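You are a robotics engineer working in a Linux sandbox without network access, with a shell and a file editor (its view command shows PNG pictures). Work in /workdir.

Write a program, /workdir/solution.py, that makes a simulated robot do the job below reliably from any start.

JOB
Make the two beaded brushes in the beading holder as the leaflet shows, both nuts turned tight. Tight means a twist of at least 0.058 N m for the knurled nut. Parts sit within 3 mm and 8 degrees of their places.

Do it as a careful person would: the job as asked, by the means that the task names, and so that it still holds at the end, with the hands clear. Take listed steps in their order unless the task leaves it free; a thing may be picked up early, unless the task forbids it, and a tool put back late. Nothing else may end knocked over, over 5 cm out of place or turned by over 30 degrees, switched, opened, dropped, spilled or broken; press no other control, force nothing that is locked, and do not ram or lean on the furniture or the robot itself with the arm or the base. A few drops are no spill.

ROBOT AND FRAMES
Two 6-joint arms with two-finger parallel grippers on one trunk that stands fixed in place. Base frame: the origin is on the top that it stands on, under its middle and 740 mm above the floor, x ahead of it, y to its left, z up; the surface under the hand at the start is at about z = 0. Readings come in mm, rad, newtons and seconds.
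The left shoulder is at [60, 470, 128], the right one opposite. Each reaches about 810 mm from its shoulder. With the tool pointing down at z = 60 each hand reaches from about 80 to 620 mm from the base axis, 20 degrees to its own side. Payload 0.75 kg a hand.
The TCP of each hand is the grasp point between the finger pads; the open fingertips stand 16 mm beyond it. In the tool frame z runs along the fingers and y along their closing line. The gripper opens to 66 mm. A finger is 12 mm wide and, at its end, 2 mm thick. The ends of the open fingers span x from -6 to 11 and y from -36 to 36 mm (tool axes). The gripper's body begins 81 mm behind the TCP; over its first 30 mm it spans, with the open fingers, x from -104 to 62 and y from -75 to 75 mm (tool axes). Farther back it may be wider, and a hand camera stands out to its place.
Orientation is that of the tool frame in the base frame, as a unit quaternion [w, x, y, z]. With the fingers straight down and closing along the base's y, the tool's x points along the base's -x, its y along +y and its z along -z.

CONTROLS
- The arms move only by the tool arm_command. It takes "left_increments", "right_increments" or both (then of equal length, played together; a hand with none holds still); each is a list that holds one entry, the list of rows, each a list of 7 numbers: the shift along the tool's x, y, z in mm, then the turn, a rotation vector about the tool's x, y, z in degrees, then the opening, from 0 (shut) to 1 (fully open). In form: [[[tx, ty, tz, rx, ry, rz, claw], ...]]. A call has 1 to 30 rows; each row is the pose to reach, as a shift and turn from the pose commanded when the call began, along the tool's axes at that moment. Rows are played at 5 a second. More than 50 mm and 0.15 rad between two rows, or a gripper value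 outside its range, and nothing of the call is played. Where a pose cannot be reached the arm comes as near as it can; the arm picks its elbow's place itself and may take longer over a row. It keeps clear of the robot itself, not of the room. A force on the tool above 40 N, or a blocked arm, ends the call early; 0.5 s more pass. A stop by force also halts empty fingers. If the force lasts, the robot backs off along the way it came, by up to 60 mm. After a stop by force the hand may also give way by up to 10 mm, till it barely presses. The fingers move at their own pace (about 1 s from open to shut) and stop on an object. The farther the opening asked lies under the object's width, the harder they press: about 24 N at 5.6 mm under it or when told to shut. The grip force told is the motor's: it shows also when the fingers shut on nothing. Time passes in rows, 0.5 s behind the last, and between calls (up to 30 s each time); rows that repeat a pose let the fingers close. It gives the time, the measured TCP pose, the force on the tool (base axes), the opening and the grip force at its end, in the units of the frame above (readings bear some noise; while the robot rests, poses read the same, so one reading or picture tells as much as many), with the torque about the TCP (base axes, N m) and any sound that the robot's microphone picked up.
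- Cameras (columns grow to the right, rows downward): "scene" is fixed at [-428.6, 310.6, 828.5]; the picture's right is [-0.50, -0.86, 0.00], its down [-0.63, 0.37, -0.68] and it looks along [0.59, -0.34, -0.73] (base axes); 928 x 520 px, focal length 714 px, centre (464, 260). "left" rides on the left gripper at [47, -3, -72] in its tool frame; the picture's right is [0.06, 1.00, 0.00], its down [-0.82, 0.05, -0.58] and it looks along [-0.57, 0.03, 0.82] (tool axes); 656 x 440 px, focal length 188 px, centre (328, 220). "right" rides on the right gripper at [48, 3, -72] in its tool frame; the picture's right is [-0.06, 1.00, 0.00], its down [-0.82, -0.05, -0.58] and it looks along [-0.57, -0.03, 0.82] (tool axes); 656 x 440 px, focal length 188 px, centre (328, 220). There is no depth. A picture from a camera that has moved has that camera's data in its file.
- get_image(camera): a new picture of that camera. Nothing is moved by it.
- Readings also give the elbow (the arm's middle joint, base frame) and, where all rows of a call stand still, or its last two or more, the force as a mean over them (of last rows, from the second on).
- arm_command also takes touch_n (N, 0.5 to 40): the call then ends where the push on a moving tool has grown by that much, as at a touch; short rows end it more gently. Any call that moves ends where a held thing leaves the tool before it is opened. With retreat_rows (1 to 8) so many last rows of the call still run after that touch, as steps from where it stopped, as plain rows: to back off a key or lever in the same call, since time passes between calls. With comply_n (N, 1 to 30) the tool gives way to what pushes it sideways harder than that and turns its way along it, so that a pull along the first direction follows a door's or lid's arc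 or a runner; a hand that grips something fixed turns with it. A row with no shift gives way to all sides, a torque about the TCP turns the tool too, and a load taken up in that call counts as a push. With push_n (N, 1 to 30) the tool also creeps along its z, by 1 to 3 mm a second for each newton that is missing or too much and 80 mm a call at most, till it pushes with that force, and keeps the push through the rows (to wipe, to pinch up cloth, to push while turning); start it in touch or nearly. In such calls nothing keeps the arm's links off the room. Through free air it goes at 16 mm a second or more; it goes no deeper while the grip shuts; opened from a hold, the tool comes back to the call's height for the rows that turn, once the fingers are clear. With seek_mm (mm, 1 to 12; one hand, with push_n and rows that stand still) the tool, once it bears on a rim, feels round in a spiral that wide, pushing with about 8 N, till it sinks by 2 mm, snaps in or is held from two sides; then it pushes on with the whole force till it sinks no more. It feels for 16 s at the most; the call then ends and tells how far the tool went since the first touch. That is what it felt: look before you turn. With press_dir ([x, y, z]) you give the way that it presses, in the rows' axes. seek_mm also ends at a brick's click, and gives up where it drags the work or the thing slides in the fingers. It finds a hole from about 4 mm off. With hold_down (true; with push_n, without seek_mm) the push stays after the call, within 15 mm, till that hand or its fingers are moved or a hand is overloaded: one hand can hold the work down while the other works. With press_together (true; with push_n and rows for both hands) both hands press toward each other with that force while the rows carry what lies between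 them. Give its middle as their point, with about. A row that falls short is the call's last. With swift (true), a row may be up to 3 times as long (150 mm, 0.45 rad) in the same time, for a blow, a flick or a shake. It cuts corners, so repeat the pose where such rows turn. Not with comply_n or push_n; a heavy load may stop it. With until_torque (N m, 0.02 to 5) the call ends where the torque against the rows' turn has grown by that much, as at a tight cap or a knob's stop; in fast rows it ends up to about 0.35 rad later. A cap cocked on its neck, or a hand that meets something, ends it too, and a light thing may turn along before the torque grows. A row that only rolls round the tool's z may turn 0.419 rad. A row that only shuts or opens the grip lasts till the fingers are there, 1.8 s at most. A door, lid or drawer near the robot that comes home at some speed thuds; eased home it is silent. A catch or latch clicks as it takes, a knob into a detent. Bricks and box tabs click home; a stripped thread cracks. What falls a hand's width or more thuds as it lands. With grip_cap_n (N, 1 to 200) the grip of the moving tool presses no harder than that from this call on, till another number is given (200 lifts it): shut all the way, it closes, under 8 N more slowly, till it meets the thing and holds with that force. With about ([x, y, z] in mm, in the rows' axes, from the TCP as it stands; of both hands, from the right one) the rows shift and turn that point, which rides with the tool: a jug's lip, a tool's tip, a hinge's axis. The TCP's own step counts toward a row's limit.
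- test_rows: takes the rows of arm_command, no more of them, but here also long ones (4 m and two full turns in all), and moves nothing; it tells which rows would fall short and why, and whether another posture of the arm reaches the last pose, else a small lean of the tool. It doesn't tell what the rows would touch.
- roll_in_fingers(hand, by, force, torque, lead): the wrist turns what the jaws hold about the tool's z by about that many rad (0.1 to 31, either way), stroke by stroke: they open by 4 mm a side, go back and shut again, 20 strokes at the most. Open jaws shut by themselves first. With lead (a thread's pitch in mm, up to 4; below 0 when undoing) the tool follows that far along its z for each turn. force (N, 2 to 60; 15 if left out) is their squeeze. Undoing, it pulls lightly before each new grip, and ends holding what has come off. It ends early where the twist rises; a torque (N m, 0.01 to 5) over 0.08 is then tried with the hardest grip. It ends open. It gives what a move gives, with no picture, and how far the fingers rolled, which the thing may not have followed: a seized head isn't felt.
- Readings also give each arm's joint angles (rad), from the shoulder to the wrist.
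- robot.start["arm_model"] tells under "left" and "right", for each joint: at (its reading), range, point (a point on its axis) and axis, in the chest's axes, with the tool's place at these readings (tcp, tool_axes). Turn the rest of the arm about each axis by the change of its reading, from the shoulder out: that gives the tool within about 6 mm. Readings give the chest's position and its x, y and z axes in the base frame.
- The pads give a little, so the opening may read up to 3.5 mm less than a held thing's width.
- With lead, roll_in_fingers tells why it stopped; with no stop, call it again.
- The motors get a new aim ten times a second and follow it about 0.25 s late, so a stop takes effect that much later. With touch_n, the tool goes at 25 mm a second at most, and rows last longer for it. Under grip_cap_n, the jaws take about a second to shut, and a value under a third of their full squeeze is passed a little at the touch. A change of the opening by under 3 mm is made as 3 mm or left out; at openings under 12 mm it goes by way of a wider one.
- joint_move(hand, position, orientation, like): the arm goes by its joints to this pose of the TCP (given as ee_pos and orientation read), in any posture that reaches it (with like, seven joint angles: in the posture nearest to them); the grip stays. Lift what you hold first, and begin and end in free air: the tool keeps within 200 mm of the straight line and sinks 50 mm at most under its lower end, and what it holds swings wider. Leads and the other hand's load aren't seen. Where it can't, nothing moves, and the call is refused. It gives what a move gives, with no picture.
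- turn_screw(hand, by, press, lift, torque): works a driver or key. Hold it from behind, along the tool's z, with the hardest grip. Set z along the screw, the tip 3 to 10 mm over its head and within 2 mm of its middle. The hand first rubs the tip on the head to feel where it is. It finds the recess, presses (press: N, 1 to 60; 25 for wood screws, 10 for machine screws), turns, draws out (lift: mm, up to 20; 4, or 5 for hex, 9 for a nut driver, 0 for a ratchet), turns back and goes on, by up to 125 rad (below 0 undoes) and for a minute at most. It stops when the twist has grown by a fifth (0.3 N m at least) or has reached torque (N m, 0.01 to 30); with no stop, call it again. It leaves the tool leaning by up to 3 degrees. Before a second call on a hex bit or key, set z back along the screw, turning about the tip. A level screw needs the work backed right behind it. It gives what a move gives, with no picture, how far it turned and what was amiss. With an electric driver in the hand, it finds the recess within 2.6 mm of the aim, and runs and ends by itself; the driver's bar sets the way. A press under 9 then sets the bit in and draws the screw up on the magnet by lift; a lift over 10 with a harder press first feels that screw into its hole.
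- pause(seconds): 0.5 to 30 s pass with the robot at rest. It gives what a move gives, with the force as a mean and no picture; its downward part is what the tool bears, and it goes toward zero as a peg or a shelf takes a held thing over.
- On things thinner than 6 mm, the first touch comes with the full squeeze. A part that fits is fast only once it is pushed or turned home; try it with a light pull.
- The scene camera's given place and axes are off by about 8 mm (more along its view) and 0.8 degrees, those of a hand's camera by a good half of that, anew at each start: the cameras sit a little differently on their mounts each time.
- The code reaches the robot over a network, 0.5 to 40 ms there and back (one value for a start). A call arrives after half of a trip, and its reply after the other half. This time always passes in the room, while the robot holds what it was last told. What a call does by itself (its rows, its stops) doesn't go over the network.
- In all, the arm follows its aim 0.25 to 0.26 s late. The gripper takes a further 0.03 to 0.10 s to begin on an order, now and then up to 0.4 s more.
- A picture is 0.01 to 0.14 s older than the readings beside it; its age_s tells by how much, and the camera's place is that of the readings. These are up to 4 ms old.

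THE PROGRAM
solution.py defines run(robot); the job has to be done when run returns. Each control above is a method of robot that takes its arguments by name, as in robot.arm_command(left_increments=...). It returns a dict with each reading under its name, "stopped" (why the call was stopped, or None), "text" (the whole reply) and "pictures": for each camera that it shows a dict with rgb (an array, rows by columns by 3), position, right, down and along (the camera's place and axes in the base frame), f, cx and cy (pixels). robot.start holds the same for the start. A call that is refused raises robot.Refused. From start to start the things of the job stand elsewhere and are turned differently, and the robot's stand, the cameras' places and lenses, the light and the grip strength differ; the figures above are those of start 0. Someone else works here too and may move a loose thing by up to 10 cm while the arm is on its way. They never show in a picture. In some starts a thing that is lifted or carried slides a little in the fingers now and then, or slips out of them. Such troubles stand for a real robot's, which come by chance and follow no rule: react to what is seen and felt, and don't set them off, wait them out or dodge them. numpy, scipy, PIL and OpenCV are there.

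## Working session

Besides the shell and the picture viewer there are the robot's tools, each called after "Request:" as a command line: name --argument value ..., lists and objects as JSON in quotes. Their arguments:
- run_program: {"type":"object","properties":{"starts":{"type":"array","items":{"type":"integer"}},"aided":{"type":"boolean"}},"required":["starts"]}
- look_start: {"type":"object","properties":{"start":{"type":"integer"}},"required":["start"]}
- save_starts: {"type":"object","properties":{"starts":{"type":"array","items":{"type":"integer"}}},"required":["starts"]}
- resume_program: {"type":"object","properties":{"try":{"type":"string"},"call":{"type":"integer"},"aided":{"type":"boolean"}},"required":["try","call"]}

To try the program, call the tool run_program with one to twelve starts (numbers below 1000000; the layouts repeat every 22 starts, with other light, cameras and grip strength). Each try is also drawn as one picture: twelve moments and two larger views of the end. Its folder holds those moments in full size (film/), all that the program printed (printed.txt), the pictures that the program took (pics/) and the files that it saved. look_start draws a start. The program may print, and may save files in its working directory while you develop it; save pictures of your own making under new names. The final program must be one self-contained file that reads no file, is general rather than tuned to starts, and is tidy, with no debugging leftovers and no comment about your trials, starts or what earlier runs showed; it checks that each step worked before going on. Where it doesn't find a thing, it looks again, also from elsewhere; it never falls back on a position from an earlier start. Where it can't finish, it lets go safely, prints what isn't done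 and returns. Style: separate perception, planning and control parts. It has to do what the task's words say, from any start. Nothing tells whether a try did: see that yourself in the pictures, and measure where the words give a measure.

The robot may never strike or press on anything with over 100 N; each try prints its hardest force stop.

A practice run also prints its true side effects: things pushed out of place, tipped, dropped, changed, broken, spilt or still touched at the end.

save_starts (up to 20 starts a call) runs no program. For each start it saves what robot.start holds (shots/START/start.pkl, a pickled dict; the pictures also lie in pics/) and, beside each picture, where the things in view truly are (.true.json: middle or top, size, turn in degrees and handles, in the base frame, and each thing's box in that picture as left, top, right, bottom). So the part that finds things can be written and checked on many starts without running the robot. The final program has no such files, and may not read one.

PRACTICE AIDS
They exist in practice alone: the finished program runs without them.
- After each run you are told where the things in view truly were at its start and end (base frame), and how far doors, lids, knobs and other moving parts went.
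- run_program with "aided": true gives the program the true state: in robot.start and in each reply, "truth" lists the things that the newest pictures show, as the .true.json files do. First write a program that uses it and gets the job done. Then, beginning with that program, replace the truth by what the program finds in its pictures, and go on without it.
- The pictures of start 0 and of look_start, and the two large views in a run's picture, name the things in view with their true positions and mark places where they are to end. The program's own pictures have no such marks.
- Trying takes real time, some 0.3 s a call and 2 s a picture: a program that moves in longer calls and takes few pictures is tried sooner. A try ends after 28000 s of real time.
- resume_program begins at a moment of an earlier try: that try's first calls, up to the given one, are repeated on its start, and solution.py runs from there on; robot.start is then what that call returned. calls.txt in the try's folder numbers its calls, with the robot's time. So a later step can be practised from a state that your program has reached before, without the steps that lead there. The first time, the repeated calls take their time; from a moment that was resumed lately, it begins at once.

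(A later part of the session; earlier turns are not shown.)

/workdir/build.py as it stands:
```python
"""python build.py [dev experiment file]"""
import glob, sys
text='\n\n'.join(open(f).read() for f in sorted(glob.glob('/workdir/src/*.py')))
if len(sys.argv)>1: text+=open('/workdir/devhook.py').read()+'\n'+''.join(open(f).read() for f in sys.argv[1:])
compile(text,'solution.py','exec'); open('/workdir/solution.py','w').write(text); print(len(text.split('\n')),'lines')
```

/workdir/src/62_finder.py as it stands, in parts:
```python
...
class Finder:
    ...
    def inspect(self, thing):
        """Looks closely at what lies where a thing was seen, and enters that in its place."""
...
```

Request:
run_program --starts '[201,203,205,197,289,291,293,219,311,313,315,307]' --aided false

```text
start 201: the program ran to its end; ended at 901 s after 558 calls; force stops 0; side effects: none; picture: runs/044_start201/film.png
truly, at the start (base frame, mm): pink blush brush middle [172.0, -247.0, 26.0], turned -90.0 degrees; pink round bead middle [243.0, -12.0, 9.0], turned -48.0 degrees; gold disc bead middle [272.0, 61.0, 5.0], turned -136.0 degrees; white cube bead middle [4.0, 280.0, 8.0], turned 30.0 degrees; purple barrel bead middle [79.0, 334.0, 8.0], turned -43.0 degrees; brown contour brush middle [172.0, -323.0, 26.0], turned -90.0 degrees; teal cube bead middle [250.0, 121.0, 8.0], turned -90.0 degrees; yellow barrel bead middle [52.0, -72.0, 10.0], turned -165.0 degrees; silver disc bead middle [36.0, 331.0, 5.0], turned -29.0 degrees; blue round bead middle [345.0, 345.0, 9.0], turned -26.0 degrees; knurled nut middle [270.0, -82.0, 9.0], turned -70.0 degrees; knurled nut middle [27.0, -124.0, 9.0], turned 66.0 degrees; notebook middle [625.0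, -620.0, 7.0], turned -95.0 degrees; green cube bead middle [194.0, 171.0, 16.0], turned -90.0 degrees; red round bead middle [136.0, 225.0, 17.0], turned -90.0 degrees; leaflet middle [451.0, -92.0, 133.0], turned -79.0 degrees
truly, at the end (base frame, mm): pink blush brush middle [164.0, -8.0, 76.0], turned 89.0 degrees; pink round bead middle [165.0, -8.0, 81.0], turned -37.0 degrees; gold disc bead middle [164.0, -9.0, 95.0], turned -155.0 degrees; white cube bead middle [164.0, -8.0, 108.0], turned 89.0 degrees; purple barrel bead middle [164.0, -9.0, 126.0], turned 23.0 degrees; brown contour brush middle [164.0, -93.0, 76.0], turned -91.0 degrees; teal cube bead middle [164.0, -92.0, 80.0], turned -87.0 degrees; silver disc bead middle [164.0, -92.0, 113.0], turned 129.0 degrees; blue round bead middle [164.0, -92.0, 127.0], turned -59.0 degrees; knurled nut middle [164.0, -8.0, 144.0], turned 180.0 degrees; knurled nut middle [164.0, -93.0, 144.0], turned -60.0 degrees; red round bead middle [136.0, 225.0, 17.0], turned -90.0 degrees; green cube bead middle [194.0, 171.0, 16.0], turned -90.0 degrees; leaflet middle [451.0, -92.0, 133.0], turned -79.0 degrees; notebook middle [625.0, -620.0, 7.0], turned -95.0 degrees
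The left nut is tightened to 0.11 N m.
The right nut is tightened to 0.12 N m.
Both brushes are made.
calls 558 clock 901 real 953 rss 219 peak 228 MB

start 203: the program ran to its end; ended at 928 s after 574 calls; force stops 0; side effects: none; picture: runs/044_start203/film.png
truly, at the start (base frame, mm): pink blush brush middle [172.0, -247.0, 26.0], turned -90.0 degrees; pink round bead middle [-8.0, 266.0, 9.0], turned 164.0 degrees; gold disc bead middle [162.0, 100.0, 13.0], turned 118.0 degrees; white cube bead middle [240.0, 147.0, 8.0], turned 103.0 degrees; purple barrel bead middle [225.0, 386.0, 10.0], turned -53.0 degrees; brown contour brush middle [172.0, -323.0, 26.0], turned -90.0 degrees; teal cube bead middle [6.0, 195.0, 8.0], turned 165.0 degrees; yellow barrel bead middle [232.0, -137.0, 10.0], turned -133.0 degrees; silver disc bead middle [37.0, 326.0, 5.0], turned -135.0 degrees; blue round bead middle [287.0, 125.0, 9.0], turned 100.0 degrees; knurled nut middle [267.0, -64.0, 9.0], turned -83.0 degrees; knurled nut middle [50.0, -111.0, 9.0], turned 56.0 degrees; leaflet middle [422.0, -174.0, 133.0], turned -96.0 degrees; green cube bead middle [194.0, 171.0, 16.0], turned -90.0 degrees; red round bead middle [136.0, 225.0, 17.0], turned -90.0 degrees
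truly, at the end (base frame, mm): pink blush brush middle [165.0, -7.0, 76.0], turned 91.0 degrees; gold disc bead middle [166.0, -7.0, 95.0], turned 117.0 degrees; white cube bead middle [166.0, -8.0, 108.0], turned 179.0 degrees; brown contour brush middle [164.0, -92.0, 76.0], turned -90.0 degrees; teal cube bead middle [165.0, -91.0, 80.0], turned -88.0 degrees; yellow barrel bead middle [164.0, -91.0, 98.0], turned -115.0 degrees; silver disc bead middle [164.0, -91.0, 113.0], turned 15.0 degrees; blue round bead middle [164.0, -91.0, 127.0], turned 74.0 degrees; knurled nut middle [164.0, -91.0, 144.0], turned 171.0 degrees; knurled nut middle [165.0, -7.0, 144.0], turned -71.0 degrees; leaflet middle [422.0, -174.0, 133.0], turned -96.0 degrees; red round bead middle [136.0, 225.0, 17.0], turned -90.0 degrees; green cube bead middle [194.0, 171.0, 16.0], turned -90.0 degrees; notebook middle [625.0, -620.0, 7.0], turned -95.0 degrees
The pink blush brush seems to have slid in the fingers.
The left nut is tightened to 0.17 N m.
The right nut is tightened to 0.13 N m.
Both brushes are made.
calls 574 clock 928 real 991 rss 234 peak 234 MB

start 205: the program ran to its end; ended at 865 s after 563 calls; force stops 0; side effects: none; picture: runs/044_start205/film.png
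truly, at the start (base frame, mm): pink blush brush middle [172.0, -247.0, 26.0], turned -90.0 degrees; pink round bead middle [242.0, 39.0, 9.0], turned -38.0 degrees; gold disc bead middle [252.0, 205.0, 5.0], turned -177.0 degrees; white cube bead middle [327.0, 204.0, 8.0], turned 122.0 degrees; purple barrel bead middle [302.0, 357.0, 10.0], turned 157.0 degrees; brown contour brush middle [172.0, -323.0, 26.0], turned -90.0 degrees; teal cube bead middle [331.0, 154.0, 8.0], turned -145.0 degrees; yellow barrel bead middle [260.0, -38.0, 10.0], turned -44.0 degrees; silver disc bead middle [103.0, 94.0, 10.0], turned 73.0 degrees; blue round bead middle [246.0, 97.0, 9.0], turned 121.0 degrees; knurled nut middle [65.0, -222.0, 9.0], turned -176.0 degrees; knurled nut middle [72.0, -146.0, 9.0], turned 148.0 degrees; leaflet middle [450.0, -111.0, 133.0], turned -70.0 degrees; green cube bead middle [194.0, 171.0, 16.0], turned -90.0 degrees; red round bead middle [136.0, 225.0, 17.0], turned -90.0 degrees
truly, at the end (base frame, mm): pink blush brush middle [165.0, -8.0, 76.0], turned 92.0 degrees; pink round bead middle [164.0, -8.0, 81.0], turned -56.0 degrees; gold disc bead middle [165.0, -8.0, 95.0], turned 149.0 degrees; white cube bead middle [165.0, -8.0, 108.0], turned 90.0 degrees; purple barrel bead middle [165.0, -7.0, 126.0], turned 95.0 degrees; brown contour brush middle [165.0, -92.0, 76.0], turned -91.0 degrees; teal cube bead middle [165.0, -92.0, 80.0], turned -89.0 degrees; yellow barrel bead middle [165.0, -91.0, 98.0], turned -44.0 degrees; silver disc bead middle [165.0, -91.0, 113.0], turned 30.0 degrees; blue round bead middle [165.0, -92.0, 127.0], turned 112.0 degrees; knurled nut middle [165.0, -92.0, 144.0], turned -88.0 degrees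; knurled nut middle [165.0, -8.0, 144.0], turned 138.0 degrees; red round bead middle [136.0, 225.0, 17.0], turned -90.0 degrees; green cube bead middle [194.0, 171.0, 16.0], turned -90.0 degrees; leaflet middle [450.0, -111.0, 133.0], turned -70.0 degrees; notebook middle [625.0, -620.0, 7.0], turned -95.0 degrees
Trouble with the teal cube bead: the way down isn't free.
The left nut is tightened to 0.14 N m.
The right nut is tightened to 0.18 N m.
Both brushes are made.
calls 563 clock 865 real 946 rss 217 peak 226 MB

start 197: the program ran to its end; ended at 1299 s after 745 calls; force stops 0; side effects: none; picture: runs/044_start197/film.png
truly, at the start (base frame, mm): pink blush brush middle [122.0, -247.0, 26.0], turned -90.0 degrees; pink round bead middle [179.0, -53.0, 9.0], turned 3.0 degrees; gold disc bead middle [244.0, -94.0, 5.0], turned -157.0 degrees; white cube bead middle [196.0, 138.0, 8.0], turned -92.0 degrees; purple barrel bead middle [69.0, 47.0, 10.0], turned 71.0 degrees; brown contour brush middle [122.0, -323.0, 26.0], turned -90.0 degrees; teal cube bead middle [143.0, 72.0, 8.0], turned -31.0 degrees; yellow barrel bead middle [176.0, -170.0, 10.0], turned -78.0 degrees; silver disc bead middle [-81.0, 331.0, 5.0], turned -144.0 degrees; blue round bead middle [195.0, 36.0, 9.0], turned 179.0 degrees; knurled nut middle [196.0, -397.0, 9.0], turned 21.0 degrees; knurled nut middle [202.0, -124.0, 9.0], turned -105.0 degrees; leaflet middle [433.0, -25.0, 133.0], turned -101.0 degrees; green cube bead middle [144.0, 171.0, 16.0], turned -90.0 degrees; red round bead middle [86.0, 225.0, 17.0], turned -90.0 degrees
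truly, at the end (base frame, mm): pink blush brush middle [115.0, -8.0, 76.0], turned 91.0 degrees; pink round bead middle [116.0, -9.0, 81.0], turned 17.0 degrees; gold disc bead middle [116.0, -8.0, 95.0], turned -142.0 degrees; white cube bead middle [116.0, -8.0, 108.0], turned 89.0 degrees; brown contour brush middle [115.0, -92.0, 76.0], turned 88.0 degrees; teal cube bead middle [115.0, -92.0, 80.0], turned -177.0 degrees; silver disc bead middle [115.0, -92.0, 113.0], turned 8.0 degrees; blue round bead middle [115.0, -92.0, 127.0], turned -160.0 degrees; knurled nut middle [115.0, -8.0, 144.0], turned 148.0 degrees; knurled nut middle [115.0, -92.0, 144.0], turned 102.0 degrees; red round bead middle [86.0, 225.0, 17.0], turned -90.0 degrees; green cube bead middle [144.0, 171.0, 16.0], turned -90.0 degrees; notebook middle [575.0, -620.0, 7.0], turned -95.0 degrees; magnifying glass middle [615.0, 500.0, 9.0], turned -70.0 degrees
Trouble with the teal cube bead: the teal cube bead lies badly in the fingers.
Trouble with the knurled nut: the knurled nut isn't where it was.
Trouble with the knurled nut: the way down isn't free.
The left nut is tightened to 0.11 N m.
The right nut is tightened to 0.15 N m.
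Both brushes are made.
calls 745 clock 1300 real 2014 rss 250 peak 316 MB

start 289: the program ran to its end; ended at 1007 s after 639 calls; force stops 0; side effects: none; picture: runs/044_start289/film.png
truly, at the start (base frame, mm): pink blush brush middle [172.0, -247.0, 26.0], turned -90.0 degrees; pink round bead middle [243.0, -12.0, 9.0], turned -48.0 degrees; gold disc bead middle [272.0, 61.0, 5.0], turned -136.0 degrees; white cube bead middle [4.0, 280.0, 8.0], turned 30.0 degrees; purple barrel bead middle [79.0, 334.0, 8.0], turned -43.0 degrees; brown contour brush middle [172.0, -323.0, 26.0], turned -90.0 degrees; teal cube bead middle [250.0, 121.0, 8.0], turned -90.0 degrees; yellow barrel bead middle [52.0, -72.0, 10.0], turned -165.0 degrees; silver disc bead middle [36.0, 331.0, 5.0], turned -29.0 degrees; blue round bead middle [345.0, 345.0, 9.0], turned -26.0 degrees; knurled nut middle [270.0, -82.0, 9.0], turned -70.0 degrees; knurled nut middle [27.0, -124.0, 9.0], turned 66.0 degrees; notebook middle [625.0, -620.0, 7.0], turned -95.0 degrees; leaflet middle [451.0, -92.0, 133.0], turned -79.0 degrees
truly, at the end (base frame, mm): pink blush brush middle [165.0, -8.0, 76.0], turned 88.0 degrees; pink round bead middle [165.0, -8.0, 81.0], turned -30.0 degrees; gold disc bead middle [165.0, -8.0, 95.0], turned -150.0 degrees; white cube bead middle [165.0, -8.0, 108.0], turned 93.0 degrees; purple barrel bead middle [165.0, -9.0, 126.0], turned 142.0 degrees; brown contour brush middle [165.0, -92.0, 76.0], turned -91.0 degrees; teal cube bead middle [166.0, -92.0, 80.0], turned -91.0 degrees; silver disc bead middle [165.0, -92.0, 113.0], turned -133.0 degrees; blue round bead middle [165.0, -92.0, 127.0], turned -80.0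 degrees; knurled nut middle [165.0, -92.0, 144.0], turned -5.0 degrees; knurled nut middle [165.0, -8.0, 144.0], turned -59.0 degrees; red round bead middle [136.0, 225.0, 17.0], turned -90.0 degrees; green cube bead middle [194.0, 171.0, 16.0], turned -90.0 degrees; leaflet middle [451.0, -92.0, 133.0], turned -79.0 degrees; notebook middle [625.0, -620.0, 7.0], turned -95.0 degrees
The left nut is tightened to 0.11 N m.
The right nut is tightened to 0.14 N m.
Both brushes are made.
calls 639 clock 1007 real 1094 rss 216 peak 228 MB

start 291: the program ran to its end; ended at 1019 s after 654 calls; force stops 0; side effects: none; picture: runs/044_start291/film.png
truly, at the start (base frame, mm): pink blush brush middle [172.0, -247.0, 26.0], turned -90.0 degrees; pink round bead middle [-8.0, 266.0, 9.0], turned 164.0 degrees; gold disc bead middle [162.0, 100.0, 13.0], turned 118.0 degrees; white cube bead middle [240.0, 147.0, 8.0], turned 103.0 degrees; purple barrel bead middle [225.0, 386.0, 10.0], turned -53.0 degrees; brown contour brush middle [172.0, -323.0, 26.0], turned -90.0 degrees; teal cube bead middle [6.0, 195.0, 8.0], turned 165.0 degrees; yellow barrel bead middle [232.0, -137.0, 10.0], turned -133.0 degrees; silver disc bead middle [37.0, 326.0, 5.0], turned -135.0 degrees; blue round bead middle [287.0, 125.0, 9.0], turned 100.0 degrees; knurled nut middle [267.0, -64.0, 9.0], turned -83.0 degrees; knurled nut middle [50.0, -111.0, 9.0], turned 56.0 degrees; leaflet middle [422.0, -174.0, 133.0], turned -96.0 degrees; green cube bead middle [194.0, 171.0, 16.0], turned -90.0 degrees; red round bead middle [136.0, 225.0, 17.0], turned -90.0 degrees
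truly, at the end (base frame, mm): pink blush brush middle [166.0, -7.0, 76.0], turned 92.0 degrees; gold disc bead middle [166.0, -8.0, 95.0], turned 115.0 degrees; white cube bead middle [166.0, -7.0, 108.0], turned -92.0 degrees; purple barrel bead middle [166.0, -7.0, 126.0], turned -143.0 degrees; brown contour brush middle [165.0, -91.0, 76.0], turned -91.0 degrees; teal cube bead middle [166.0, -91.0, 80.0], turned -89.0 degrees; yellow barrel bead middle [166.0, -92.0, 98.0], turned -123.0 degrees; silver disc bead middle [166.0, -92.0, 113.0], turned 14.0 degrees; blue round bead middle [166.0, -92.0, 127.0], turned 68.0 degrees; knurled nut middle [166.0, -7.0, 144.0], turned 51.0 degrees; knurled nut middle [165.0, -91.0, 144.0], turned -84.0 degrees; red round bead middle [136.0, 225.0, 17.0], turned -90.0 degrees; leaflet middle [422.0, -174.0, 133.0], turned -96.0 degrees; green cube bead middle [194.0, 171.0, 16.0], turned -90.0 degrees; notebook middle [625.0, -620.0, 7.0], turned -95.0 degrees
The pink blush brush seems to have slid in the fingers.
Trouble with the pink round bead: the pink round bead isn't where it was.
The left nut is tightened to 0.15 N m.
The right nut is tightened to 0.14 N m.
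Both brushes are made.
calls 654 clock 1019 real 1077 rss 232 peak 319 MB

start 293: the program ran to its end; ended at 909 s after 587 calls; force stops 0; side effects: none; picture: runs/044_start293/film.png
truly, at the start (base frame, mm): pink blush brush middle [172.0, -247.0, 26.0], turned -90.0 degrees; pink round bead middle [242.0, 40.0, 9.0], turned -38.0 degrees; gold disc bead middle [252.0, 205.0, 5.0], turned -177.0 degrees; white cube bead middle [327.0, 205.0, 8.0], turned 122.0 degrees; purple barrel bead middle [302.0, 357.0, 10.0], turned 157.0 degrees; brown contour brush middle [172.0, -323.0, 26.0], turned -90.0 degrees; teal cube bead middle [331.0, 154.0, 8.0], turned -145.0 degrees; yellow barrel bead middle [260.0, -38.0, 10.0], turned -44.0 degrees; silver disc bead middle [103.0, 94.0, 10.0], turned 73.0 degrees; blue round bead middle [246.0, 97.0, 9.0], turned 121.0 degrees; knurled nut middle [65.0, -222.0, 9.0], turned -176.0 degrees; leaflet middle [450.0, -111.0, 133.0], turned -70.0 degrees; green cube bead middle [194.0, 171.0, 16.0], turned -90.0 degrees; red round bead middle [136.0, 225.0, 17.0], turned -90.0 degrees
truly, at the end (base frame, mm): pink blush brush middle [165.0, -8.0, 76.0], turned 92.0 degrees; pink round bead middle [165.0, -8.0, 81.0], turned -53.0 degrees; gold disc bead middle [165.0, -7.0, 95.0], turned 153.0 degrees; white cube bead middle [165.0, -8.0, 108.0], turned 90.0 degrees; purple barrel bead middle [165.0, -8.0, 126.0], turned 95.0 degrees; brown contour brush middle [165.0, -92.0, 76.0], turned -91.0 degrees; teal cube bead middle [166.0, -92.0, 80.0], turned 178.0 degrees; yellow barrel bead middle [165.0, -91.0, 98.0], turned -46.0 degrees; silver disc bead middle [165.0, -91.0, 113.0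], turned 72.0 degrees; blue round bead middle [165.0, -91.0, 127.0], turned 106.0 degrees; knurled nut middle [165.0, -8.0, 144.0], turned 57.0 degrees; knurled nut middle [165.0, -92.0, 144.0], turned -180.0 degrees; red round bead middle [136.0, 225.0, 17.0], turned -90.0 degrees; green cube bead middle [194.0, 171.0, 16.0], turned -90.0 degrees; leaflet middle [450.0, -111.0, 133.0], turned -70.0 degrees; notebook middle [625.0, -620.0, 7.0], turned -95.0 degrees
Trouble with the yellow barrel bead: the yellow barrel bead isn't where it was.
Trouble with the silver disc bead: the way down isn't free.
The silver disc bead seems to have slid in the fingers.
Trouble with the silver disc bead: the silver disc bead sticks on its way down.
The left nut is tightened to 0.15 N m.
The right nut is tightened to 0.11 N m.
Both brushes are made.
calls 587 clock 910 real 956 rss 233 peak 233 MB

start 219: the program ran to its end; ended at 1249 s after 693 calls; force stops 0; side effects: none; picture: runs/044_start219/film.png
truly, at the start (base frame, mm): pink blush brush middle [122.0, -247.0, 26.0], turned -90.0 degrees; pink round bead middle [179.0, -53.0, 9.0], turned 3.0 degrees; gold disc bead middle [244.0, -94.0, 5.0], turned -157.0 degrees; white cube bead middle [196.0, 138.0, 8.0], turned -92.0 degrees; purple barrel bead middle [69.0, 47.0, 10.0], turned 71.0 degrees; brown contour brush middle [122.0, -323.0, 26.0], turned -90.0 degrees; teal cube bead middle [143.0, 72.0, 8.0], turned -31.0 degrees; yellow barrel bead middle [176.0, -170.0, 10.0], turned -78.0 degrees; silver disc bead middle [-81.0, 331.0, 5.0], turned -144.0 degrees; blue round bead middle [195.0, 36.0, 9.0], turned 179.0 degrees; knurled nut middle [196.0, -397.0, 9.0], turned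 21.0 degrees; knurled nut middle [202.0, -124.0, 9.0], turned -105.0 degrees; leaflet middle [433.0, -25.0, 133.0], turned -101.0 degrees; green cube bead middle [144.0, 171.0, 16.0], turned -90.0 degrees; red round bead middle [86.0, 225.0, 17.0], turned -90.0 degrees
truly, at the end (base frame, mm): pink blush brush middle [115.0, -8.0, 76.0], turned 90.0 degrees; pink round bead middle [115.0, -8.0, 81.0], turned 16.0 degrees; gold disc bead middle [115.0, -8.0, 95.0], turned -141.0 degrees; white cube bead middle [115.0, -8.0, 108.0], turned 92.0 degrees; purple barrel bead middle [115.0, -8.0, 126.0], turned 79.0 degrees; brown contour brush middle [116.0, -91.0, 76.0], turned 89.0 degrees; teal cube bead middle [116.0, -91.0, 80.0], turned -1.0 degrees; yellow barrel bead middle [115.0, -91.0, 98.0], turned -65.0 degrees; silver disc bead middle [116.0, -91.0, 113.0], turned 15.0 degrees; blue round bead middle [115.0, -91.0, 127.0], turned -171.0 degrees; knurled nut middle [115.0, -8.0, 144.0], turned 105.0 degrees; knurled nut middle [116.0, -91.0, 144.0], turned 98.0 degrees; red round bead middle [86.0, 225.0, 17.0], turned -90.0 degrees; green cube bead middle [144.0, 171.0, 16.0], turned -90.0 degrees; notebook middle [575.0, -620.0, 7.0], turned -95.0 degrees; magnifying glass middle [615.0, 500.0, 9.0], turned -70.0 degrees
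Trouble with the knurled nut: the way down isn't free.
The left nut is tightened to 0.18 N m.
The right nut is tightened to 0.12 N m.
Both brushes are made.
calls 693 clock 1249 real 1925 rss 247 peak 343 MB

start 311: the program ran to its end; ended at 966 s after 620 calls; force stops 0; side effects: none; picture: runs/044_start311/film.png
truly, at the start (base frame, mm): pink blush brush middle [172.0, -247.0, 26.0], turned -90.0 degrees; pink round bead middle [243.0, -12.0, 9.0], turned -48.0 degrees; gold disc bead middle [272.0, 61.0, 5.0], turned -136.0 degrees; white cube bead middle [4.0, 280.0, 8.0], turned 30.0 degrees; purple barrel bead middle [79.0, 334.0, 8.0], turned -43.0 degrees; brown contour brush middle [172.0, -323.0, 26.0], turned -90.0 degrees; teal cube bead middle [250.0, 121.0, 8.0], turned -90.0 degrees; yellow barrel bead middle [52.0, -72.0, 10.0], turned -165.0 degrees; silver disc bead middle [36.0, 331.0, 5.0], turned -29.0 degrees; blue round bead middle [345.0, 345.0, 9.0], turned -26.0 degrees; knurled nut middle [270.0, -82.0, 9.0], turned -70.0 degrees; knurled nut middle [27.0, -124.0, 9.0], turned 66.0 degrees; notebook middle [625.0, -620.0, 7.0], turned -95.0 degrees; green cube bead middle [194.0, 171.0, 16.0], turned -90.0 degrees; red round bead middle [136.0, 225.0, 17.0], turned -90.0 degrees; leaflet middle [451.0, -92.0, 133.0], turned -79.0 degrees
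truly, at the end (base frame, mm): pink blush brush middle [165.0, -7.0, 76.0], turned 92.0 degrees; pink round bead middle [166.0, -7.0, 81.0], turned -32.0 degrees; gold disc bead middle [165.0, -7.0, 95.0], turned -128.0 degrees; white cube bead middle [165.0, -7.0, 108.0], turned 90.0 degrees; purple barrel bead middle [165.0, -7.0, 126.0], turned 143.0 degrees; brown contour brush middle [164.0, -93.0, 76.0], turned -89.0 degrees; teal cube bead middle [164.0, -93.0, 80.0], turned -90.0 degrees; silver disc bead middle [164.0, -93.0, 113.0], turned -143.0 degrees; blue round bead middle [164.0, -93.0, 127.0], turned -79.0 degrees; knurled nut middle [164.0, -93.0, 144.0], turned -174.0 degrees; knurled nut middle [165.0, -7.0, 144.0], turned -54.0 degrees; red round bead middle [136.0, 225.0, 17.0], turned -90.0 degrees; green cube bead middle [194.0, 171.0, 16.0], turned -90.0 degrees; leaflet middle [451.0, -92.0, 133.0], turned -79.0 degrees; notebook middle [625.0, -620.0, 7.0], turned -95.0 degrees
Trouble with the gold disc bead: the gold disc bead isn't where it was.
The left nut is tightened to 0.15 N m.
The right nut is tightened to 0.14 N m.
Both brushes are made.
calls 620 clock 966 real 1041 rss 218 peak 226 MB

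start 313: the program ran to its end; ended at 878 s after 547 calls; force stops 0; side effects: none; picture: runs/044_start313/film.png
truly, at the start (base frame, mm): pink blush brush middle [172.0, -247.0, 26.0], turned -90.0 degrees; pink round bead middle [-8.0, 266.0, 9.0], turned 164.0 degrees; gold disc bead middle [162.0, 100.0, 13.0], turned 118.0 degrees; white cube bead middle [240.0, 147.0, 8.0], turned 103.0 degrees; purple barrel bead middle [225.0, 386.0, 10.0], turned -53.0 degrees; brown contour brush middle [172.0, -323.0, 26.0], turned -90.0 degrees; teal cube bead middle [6.0, 195.0, 8.0], turned 165.0 degrees; yellow barrel bead middle [232.0, -137.0, 10.0], turned -133.0 degrees; silver disc bead middle [37.0, 326.0, 5.0], turned -135.0 degrees; blue round bead middle [287.0, 125.0, 9.0], turned 100.0 degrees; knurled nut middle [267.0, -64.0, 9.0], turned -83.0 degrees; knurled nut middle [50.0, -111.0, 9.0], turned 56.0 degrees; leaflet middle [422.0, -174.0, 133.0], turned -96.0 degrees; green cube bead middle [194.0, 171.0, 16.0], turned -90.0 degrees; red round bead middle [136.0, 225.0, 17.0], turned -90.0 degrees
truly, at the end (base frame, mm): pink blush brush middle [164.0, -8.0, 76.0], turned 90.0 degrees; gold disc bead middle [164.0, -8.0, 95.0], turned 112.0 degrees; white cube bead middle [164.0, -8.0, 108.0], turned 177.0 degrees; purple barrel bead middle [164.0, -8.0, 126.0], turned -93.0 degrees; brown contour brush middle [166.0, -92.0, 76.0], turned -91.0 degrees; teal cube bead middle [165.0, -91.0, 80.0], turned -87.0 degrees; yellow barrel bead middle [166.0, -92.0, 98.0], turned -113.0 degrees; silver disc bead middle [166.0, -92.0, 113.0], turned 19.0 degrees; blue round bead middle [166.0, -92.0, 127.0], turned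 91.0 degrees; knurled nut middle [164.0, -8.0, 144.0], turned 44.0 degrees; knurled nut middle [166.0, -92.0, 144.0], turned -75.0 degrees; red round bead middle [136.0, 225.0, 17.0], turned -90.0 degrees; leaflet middle [422.0, -174.0, 133.0], turned -96.0 degrees; green cube bead middle [194.0, 171.0, 16.0], turned -90.0 degrees; notebook middle [625.0, -620.0, 7.0], turned -95.0 degrees
The pink blush brush seems to have slid in the fingers.
The left nut is tightened to 0.13 N m.
The right nut is tightened to 0.18 N m.
Both brushes are made.
calls 547 clock 878 real 928 rss 217 peak 228 MB

start 315: the program ran to its end; ended at 931 s after 588 calls; force stops 0; side effects: none; picture: runs/044_start315/film.png
truly, at the start (base frame, mm): pink blush brush middle [172.0, -247.0, 26.0], turned -90.0 degrees; pink round bead middle [242.0, 39.0, 9.0], turned -38.0 degrees; gold disc bead middle [252.0, 205.0, 5.0], turned -177.0 degrees; white cube bead middle [327.0, 204.0, 8.0], turned 122.0 degrees; purple barrel bead middle [302.0, 357.0, 10.0], turned 157.0 degrees; brown contour brush middle [172.0, -323.0, 26.0], turned -90.0 degrees; teal cube bead middle [331.0, 154.0, 8.0], turned -145.0 degrees; yellow barrel bead middle [260.0, -38.0, 10.0], turned -44.0 degrees; silver disc bead middle [103.0, 94.0, 10.0], turned 73.0 degrees; blue round bead middle [246.0, 97.0, 9.0], turned 121.0 degrees; knurled nut middle [65.0, -222.0, 9.0], turned -176.0 degrees; knurled nut middle [72.0, -146.0, 9.0], turned 148.0 degrees; leaflet middle [450.0, -111.0, 133.0], turned -70.0 degrees; green cube bead middle [194.0, 171.0, 16.0], turned -90.0 degrees; red round bead middle [136.0, 225.0, 17.0], turned -90.0 degrees
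truly, at the end (base frame, mm): pink blush brush middle [166.0, -8.0, 76.0], turned 89.0 degrees; pink round bead middle [166.0, -8.0, 81.0], turned -22.0 degrees; gold disc bead middle [166.0, -9.0, 95.0], turned 155.0 degrees; white cube bead middle [166.0, -9.0, 108.0], turned 90.0 degrees; purple barrel bead middle [166.0, -8.0, 126.0], turned 103.0 degrees; brown contour brush middle [165.0, -92.0, 76.0], turned -92.0 degrees; teal cube bead middle [165.0, -92.0, 80.0], turned -86.0 degrees; yellow barrel bead middle [165.0, -92.0, 98.0], turned -42.0 degrees; silver disc bead middle [165.0, -92.0, 113.0], turned 67.0 degrees; blue round bead middle [165.0, -92.0, 127.0], turned 113.0 degrees; knurled nut middle [165.0, -92.0, 144.0], turned -47.0 degrees; knurled nut middle [166.0, -8.0, 144.0], turned 129.0 degrees; red round bead middle [136.0, 225.0, 17.0], turned -90.0 degrees; green cube bead middle [194.0, 171.0, 16.0], turned -90.0 degrees; leaflet middle [450.0, -111.0, 133.0], turned -70.0 degrees; notebook middle [625.0, -620.0, 7.0], turned -95.0 degrees
Trouble with the teal cube bead: the way down isn't free.
Trouble with the silver disc bead: the way down isn't free.
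Trouble with the silver disc bead: the way down isn't free.
The left nut is tightened to 0.16 N m.
The right nut is tightened to 0.11 N m.
Both brushes are made.
calls 588 clock 931 real 954 rss 233 peak 232 MB

start 307: the program ran to its end; ended at 1212 s after 717 calls; force stops 0; side effects: none; picture: runs/044_start307/film.png
truly, at the start (base frame, mm): pink blush brush middle [122.0, -247.0, 26.0], turned -90.0 degrees; pink round bead middle [179.0, -53.0, 9.0], turned 3.0 degrees; gold disc bead middle [244.0, -94.0, 5.0], turned -157.0 degrees; white cube bead middle [196.0, 138.0, 8.0], turned -92.0 degrees; purple barrel bead middle [69.0, 47.0, 10.0], turned 71.0 degrees; brown contour brush middle [122.0, -323.0, 26.0], turned -90.0 degrees; teal cube bead middle [143.0, 72.0, 8.0], turned -31.0 degrees; yellow barrel bead middle [176.0, -170.0, 10.0], turned -78.0 degrees; silver disc bead middle [-81.0, 331.0, 5.0], turned -144.0 degrees; blue round bead middle [195.0, 36.0, 9.0], turned 179.0 degrees; knurled nut middle [196.0, -397.0, 9.0], turned 21.0 degrees; knurled nut middle [202.0, -124.0, 9.0], turned -105.0 degrees; leaflet middle [433.0, -25.0, 133.0], turned -101.0 degrees; green cube bead middle [144.0, 171.0, 16.0], turned -90.0 degrees; red round bead middle [86.0, 225.0, 17.0], turned -90.0 degrees
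truly, at the end (base frame, mm): pink blush brush middle [115.0, -8.0, 76.0], turned 90.0 degrees; pink round bead middle [115.0, -8.0, 81.0], turned 10.0 degrees; gold disc bead middle [115.0, -8.0, 95.0], turned -148.0 degrees; white cube bead middle [115.0, -8.0, 108.0], turned 89.0 degrees; purple barrel bead middle [115.0, -8.0, 126.0], turned 75.0 degrees; brown contour brush middle [115.0, -92.0, 76.0], turned 89.0 degrees; teal cube bead middle [115.0, -92.0, 80.0], turned -2.0 degrees; silver disc bead middle [116.0, -92.0, 113.0], turned 26.0 degrees; blue round bead middle [115.0, -92.0, 127.0], turned -173.0 degrees; knurled nut middle [115.0, -8.0, 144.0], turned 110.0 degrees; knurled nut middle [115.0, -92.0, 144.0], turned 98.0 degrees; red round bead middle [86.0, 225.0, 17.0], turned -90.0 degrees; green cube bead middle [144.0, 171.0, 16.0], turned -90.0 degrees; notebook middle [575.0, -620.0, 7.0], turned -95.0 degrees; magnifying glass middle [615.0, 500.0, 9.0], turned -70.0 degrees
The white cube bead seems to have slid in the fingers.
Trouble with the knurled nut: the way down isn't free.
The left nut is tightened to 0.11 N m.
The right nut is tightened to 0.18 N m.
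Both brushes are made.
calls 717 clock 1212 real 1987 rss 249 peak 315 MB
```

```bash
cd /workdir && python build.py && grep -hE "inspect (white|silver)" runs/042_*/log.txt | cut -c1-130 | awk '{print}' | sort -t q -k2 | head -5; for d in runs/042_*; do echo $d $(grep -c "inspect" $d/log.txt) none: $(grep -c "inspect.*-> None" $d/log.txt) lowq: $(grep -E "inspect.* q 0\.[0-4]" $d/log.txt | sed -E 's/.*-> ([a-z]+ [a-z]+).* q ([0-9.]+).*/\1 \2/' | tr '\n' ';'); done
```

```text
3088 lines
runs/042_* none: lowq:grep: runs/042_*/log.txt: No such file or directory
grep: runs/042_*/log.txt: No such file or directory
grep: runs/042_*/log.txt: No such file or directory
grep: runs/042_*/log.txt: No such file or directory
```

```bash
cd /workdir && for d in runs/044_*; do echo $d $(grep -c "inspect" $d/log.txt) none: $(grep -c "inspect.*-> None" $d/log.txt) lowq: $(grep -E "inspect.* q 0\.[0-4]" $d/log.txt | sed -E 's/.*-> ([a-z]+ [a-z]+).* q ([0-9.]+).*/\1 \2/' | tr '\n' ';'); done; grep -hE "TEXT|STOPPED" runs/044_*/log.txt | sed -E 's/^\[[^]]*\] //; s/[0-9.-]+/N/g' | sort | uniq -c | sort -rn | head -12 | cut -c1-220; for s in 203 291 313; do echo == $s; sed -n '/CHECKPOINT left0/,/CHECKPOINT right0/p' runs/044_start$s/log.txt | cut -c1-200; done; echo == 293; sed -n '/CHECKPOINT right3/,/CHECKPOINT left4/p' runs/044_start293/log.txt | cut -c1-200
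```

```text
runs/044_start197 22 none: 2 lowq:
runs/044_start201 16 none: 1 lowq:
runs/044_start203 15 none: 1 lowq: white cube 0.36;
runs/044_start205 13 none: 0 lowq:
runs/044_start219 22 none: 5 lowq:
runs/044_start289 16 none: 1 lowq: purple barrel 0.47;
runs/044_start291 17 none: 2 lowq:
runs/044_start293 15 none: 0 lowq:
runs/044_start307 18 none: 1 lowq:
runs/044_start311 14 none: 0 lowq: purple barrel 0.49;
runs/044_start313 15 none: 2 lowq:
runs/044_start315 18 none: 1 lowq:
     24 STOPPED arm_command stopped in row N (right hand): the torque grew by the amount asked; the commanded pose is now the measured one
== 203
[49 84s] CHECKPOINT left0 call 49 rss 229 peak 228 MB
[51 89s] inspect pink blush brush [ 169. -249.   26.] -> pink blush brush [ 168.2 -249.4   26.2] q 0.75 no truth
[51 89s] == pink blush brush right cost 20 left take [ 193.1 -249.3   35.8] yaw 178 slant 35 put [182.3 -11.2  92.5] yaw -5 slant 55
[53 95s] again pink blush brush [ 169.4 -249.7   25.8] o 0.54 b 0.00 no truth [ 0.3 -0.3  1.3  0.1  0.1  0. ]
[57 99s] grip 0.0 2.3
[58 99s] held [-2.3  0.  -1.4 -0.1 -1.3 -0. ] w 2.3 blind: no truth
[60 100s] held [-2.   0.5  2.1 -0.3 -0.5 -0.5] w 2.3 blind: no truth
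[60 100s] PRINT The pink blush brush seems to have slid in the fingers.
[63 109s] held None w 2.3 blind: no truth
[67 115s] PROBE pink blush brush True [ 0.  -1.  21.4] 3.3
[71 120s] mounted left 0 True no truth
[71 120s] CHECKPOINT right0 call 71 rss 229 peak 229 MB
== 291
[50 86s] CHECKPOINT left0 call 50 rss 226 peak 226 MB
[53 94s] inspect pink blush brush [ 167. -249.   26.] -> pink blush brush [ 166.8 -249.3   25.7] q 0.61 no truth
[53 94s] == pink blush brush right cost 21 left take [ 191.7 -249.3   35.3] yaw 178 slant 35 put [180.8 -10.9  92.5] yaw -5 slant 55
[56 102s] again pink blush brush [ 165.9 -249.9   25.6] o 0.57 b 0.00 no truth [ 0.1 -0.6 -0.8 -0.1  0.2  0. ]
[60 106s] grip 0.0 2.4
[61 106s] held [-1.   0.2 -4.3 -0.1 -0.7 -0.3] w 2.4 blind: no truth
[63 107s] held [-0.7  0.1  0.4 -0.1 -0.5 -0.5] w 2.4 blind: no truth
[63 107s] PRINT The pink blush brush seems to have slid in the fingers.
[66 116s] held None w 2.4 blind: no truth
[70 122s] PROBE pink blush brush True [ 1.6  0.5 21.2] 3.6
[74 127s] mounted left 0 True no truth
[74 127s] CHECKPOINT right0 call 74 rss 226 peak 226 MB
== 313
[55 97s] CHECKPOINT left0 call 55 rss 213 peak 228 MB
[57 100s] inspect pink blush brush [ 168. -249.   26.] -> pink blush brush [ 167.4 -249.3   26.5] q 0.74 no truth
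[57 100s] == pink blush brush right cost 20 left take [ 192.3 -249.2   36.1] yaw 178 slant 35 put [181.9 -11.   92.5] yaw -5 slant 55
[60 109s] again pink blush brush [ 169.4 -249.2   26.2] o 0.56 b 0.00 no truth [0.3 0.1 1.9 0.1 0.1 0. ]
[64 113s] grip 0.0 2.2
[65 113s] held [-3.3 -0.5 -2.1  0.3 -1.8  0.3] w 2.2 blind: no truth
[67 114s] held [-2.4 -0.2  3.3  0.1 -0.9 -0.1] w 2.3 blind: no truth
[67 114s] PRINT The pink blush brush seems to have slid in the fingers.
[70 123s] held None w 2.3 blind: no truth
[74 129s] PROBE pink blush brush True [ 2.2  0.  20.7] 3.2
[78 134s] mounted left 0 True no truth
[78 134s] CHECKPOINT right0 call 78 rss 213 peak 228 MB
== 293
[211 316s] CHECKPOINT right3 call 211 rss 229 peak 229 MB
[218 331s] inspect silver disc bead [105.  96.  12.] -> silver disc bead [102.9  94.3  10.5] q 0.91 no truth
[218 331s] == silver disc bead left cost 40 None take [100.6  95.6  24.2] yaw 19 slant 26 put [ 49.2 153.8  17.8] yaw 45 slant 6
[220 334s] again silver disc bead [102.8  93.5  12.5] o 0.79 b 1.00 no truth [-0.4  1.2  1.7 11.7 22.9 -5.9]
[220 334s] PRINT Trouble with the silver disc bead: the way down isn't free.
[224 338s] inspect silver disc bead [103.  94.  13.] -> silver disc bead [103.3  94.7   5. ] q 0.90 no truth
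[224 338s] == silver disc bead right cost 4 right take [105.5  96.   18.7] yaw 30 slant 6 put [170.2 -90.1 126.7] yaw 16 slant 6
[227 347s] again silver disc bead [102.6  94.2   5. ] o 0.51 b 1.00 no truth [-0.7 -0.6  0.   0.  -0.  -0. ]
[231 351s] grip 0.0 23.8
[232 351s] held [ -5.    0.8   3.7   0.1 -13.1   0. ] w 23.8 blind: no truth
[234 352s] held [-0.6 -0.4 -1.1 -0.2  0.2  0. ] w 23.8 blind: no truth
[234 352s] PRINT The silver disc bead seems to have slid in the fingers.
[236 356s] held [-2.8 -0.3 -0.4 -0.   3.3 -0. ] w 23.8 blind: no truth
[236 356s] offset [ 1.7 -1.   0.1]
[238 359s] PROBE silver disc bead False [-1.1 -1.1  4.8] 10.2
[240 360s] held None w 23.8 blind: no truth
[242 363s] PROBE silver disc bead True [-0.5 -1.8  6.7] 9.3
[244 366s] PRINT Trouble with the silver disc bead: the silver disc bead sticks on its way down.
[247 370s] held None w 17.6 blind: no truth
[253 377s] inspect silver disc bead [ -12. -151.    5.] -> silver disc bead [ -18.9 -152.6    5. ] q 0.98 no truth
[253 377s] == silver disc bead right cost 0 right take [ -20.9 -156.    17.8] yaw -120 slant 0 put [164.2 -92.9 125.8] yaw -149 slant 0
[256 386s] again silver disc bead [ -19.2 -152.9    5. ] o 0.79 b 1.00 no truth [-0.2 -0.4  0.  -0.  -0.  -0. ]
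[260 390s] grip 0.0 23.0
[261 390s] held [ 0.4  0.  -1.9  0.   0.3  0. ] w 23.0 blind: no truth
[263 391s] held [ 0.5 -0.  -1.   0.   0.9 -0. ] w 23.0 blind: no truth
[265 395s] held [ 1.1  0.1 -2.   0.1  2.2 -0. ] w 23.0 blind: no truth
[265 395s] offset [ 1.5 -0.2  0.1]
[267 398s] PROBE silver disc bead True [-0.3 -0.3  8.8] 2.2
[271 402s] mounted right 3 True no truth
[271 402s] CHECKPOINT left4 call 271 rss 230 peak 229 MB
```

```bash
cd /workdir && python build.py && cmp solution.py old/solution_ctx10d.py && echo same && wc -l solution.py && ls
```

```text
3088 lines
same
3087 solution.py
along.pkl
build.py
calib.pkl
chk.py
crop.py
devhook.py
dv.py
e1.py
e2.py
e3.py
e4.py
e5.py
e6.py
e7.py
e8.py
e9.py
ed.py
fin.py
fx.pkl
kin.pkl
load.py
old
p1.py
p2.py
p3.py
p4.py
p5.py
p6.py
p7.py
p8.py
p9.py
pics
plot.py
runs
sheet.py
shots
solution.py
src
start0
t1.py
t10.py
t11.py
t12.py
t13.py
t14.py
t15.py
t16.py
t17.py
t18.py
t19.py
t2.py
t20.py
t21.py
t22.py
t23.py
t24.py
t25.py
t26.py
t27.py
t28.py
t29.py
t3.py
t30.py
t31.py
t32.py
t33.py
t34.py
t35.py
t36.py
t37.py
t38.py
t39.py
t4.py
t40.py
t41.py
t42.py
t43.py
t44.py
t45.py
t5.py
t50.py
t51.py
t52.py
t53.py
t54.py
t55.py
t56.py
t57.py
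t58.py
t59.py
t6.py
t60.py
t61.py
t62.py
t63.py
t64.py
t65.py
t66.py
t67.py
t68.py
t69.py
t7.py
t70.py
t71.py
t72.py
t73.py
t74.py
t75.py
t8.py
t80.py
t81.py
t82.py
t83.py
t84.py
t85.py
t86.py
t9.py
v
w1.py
w2.py
w3.py
x_res.py
x_self.py
x_skew.py
```

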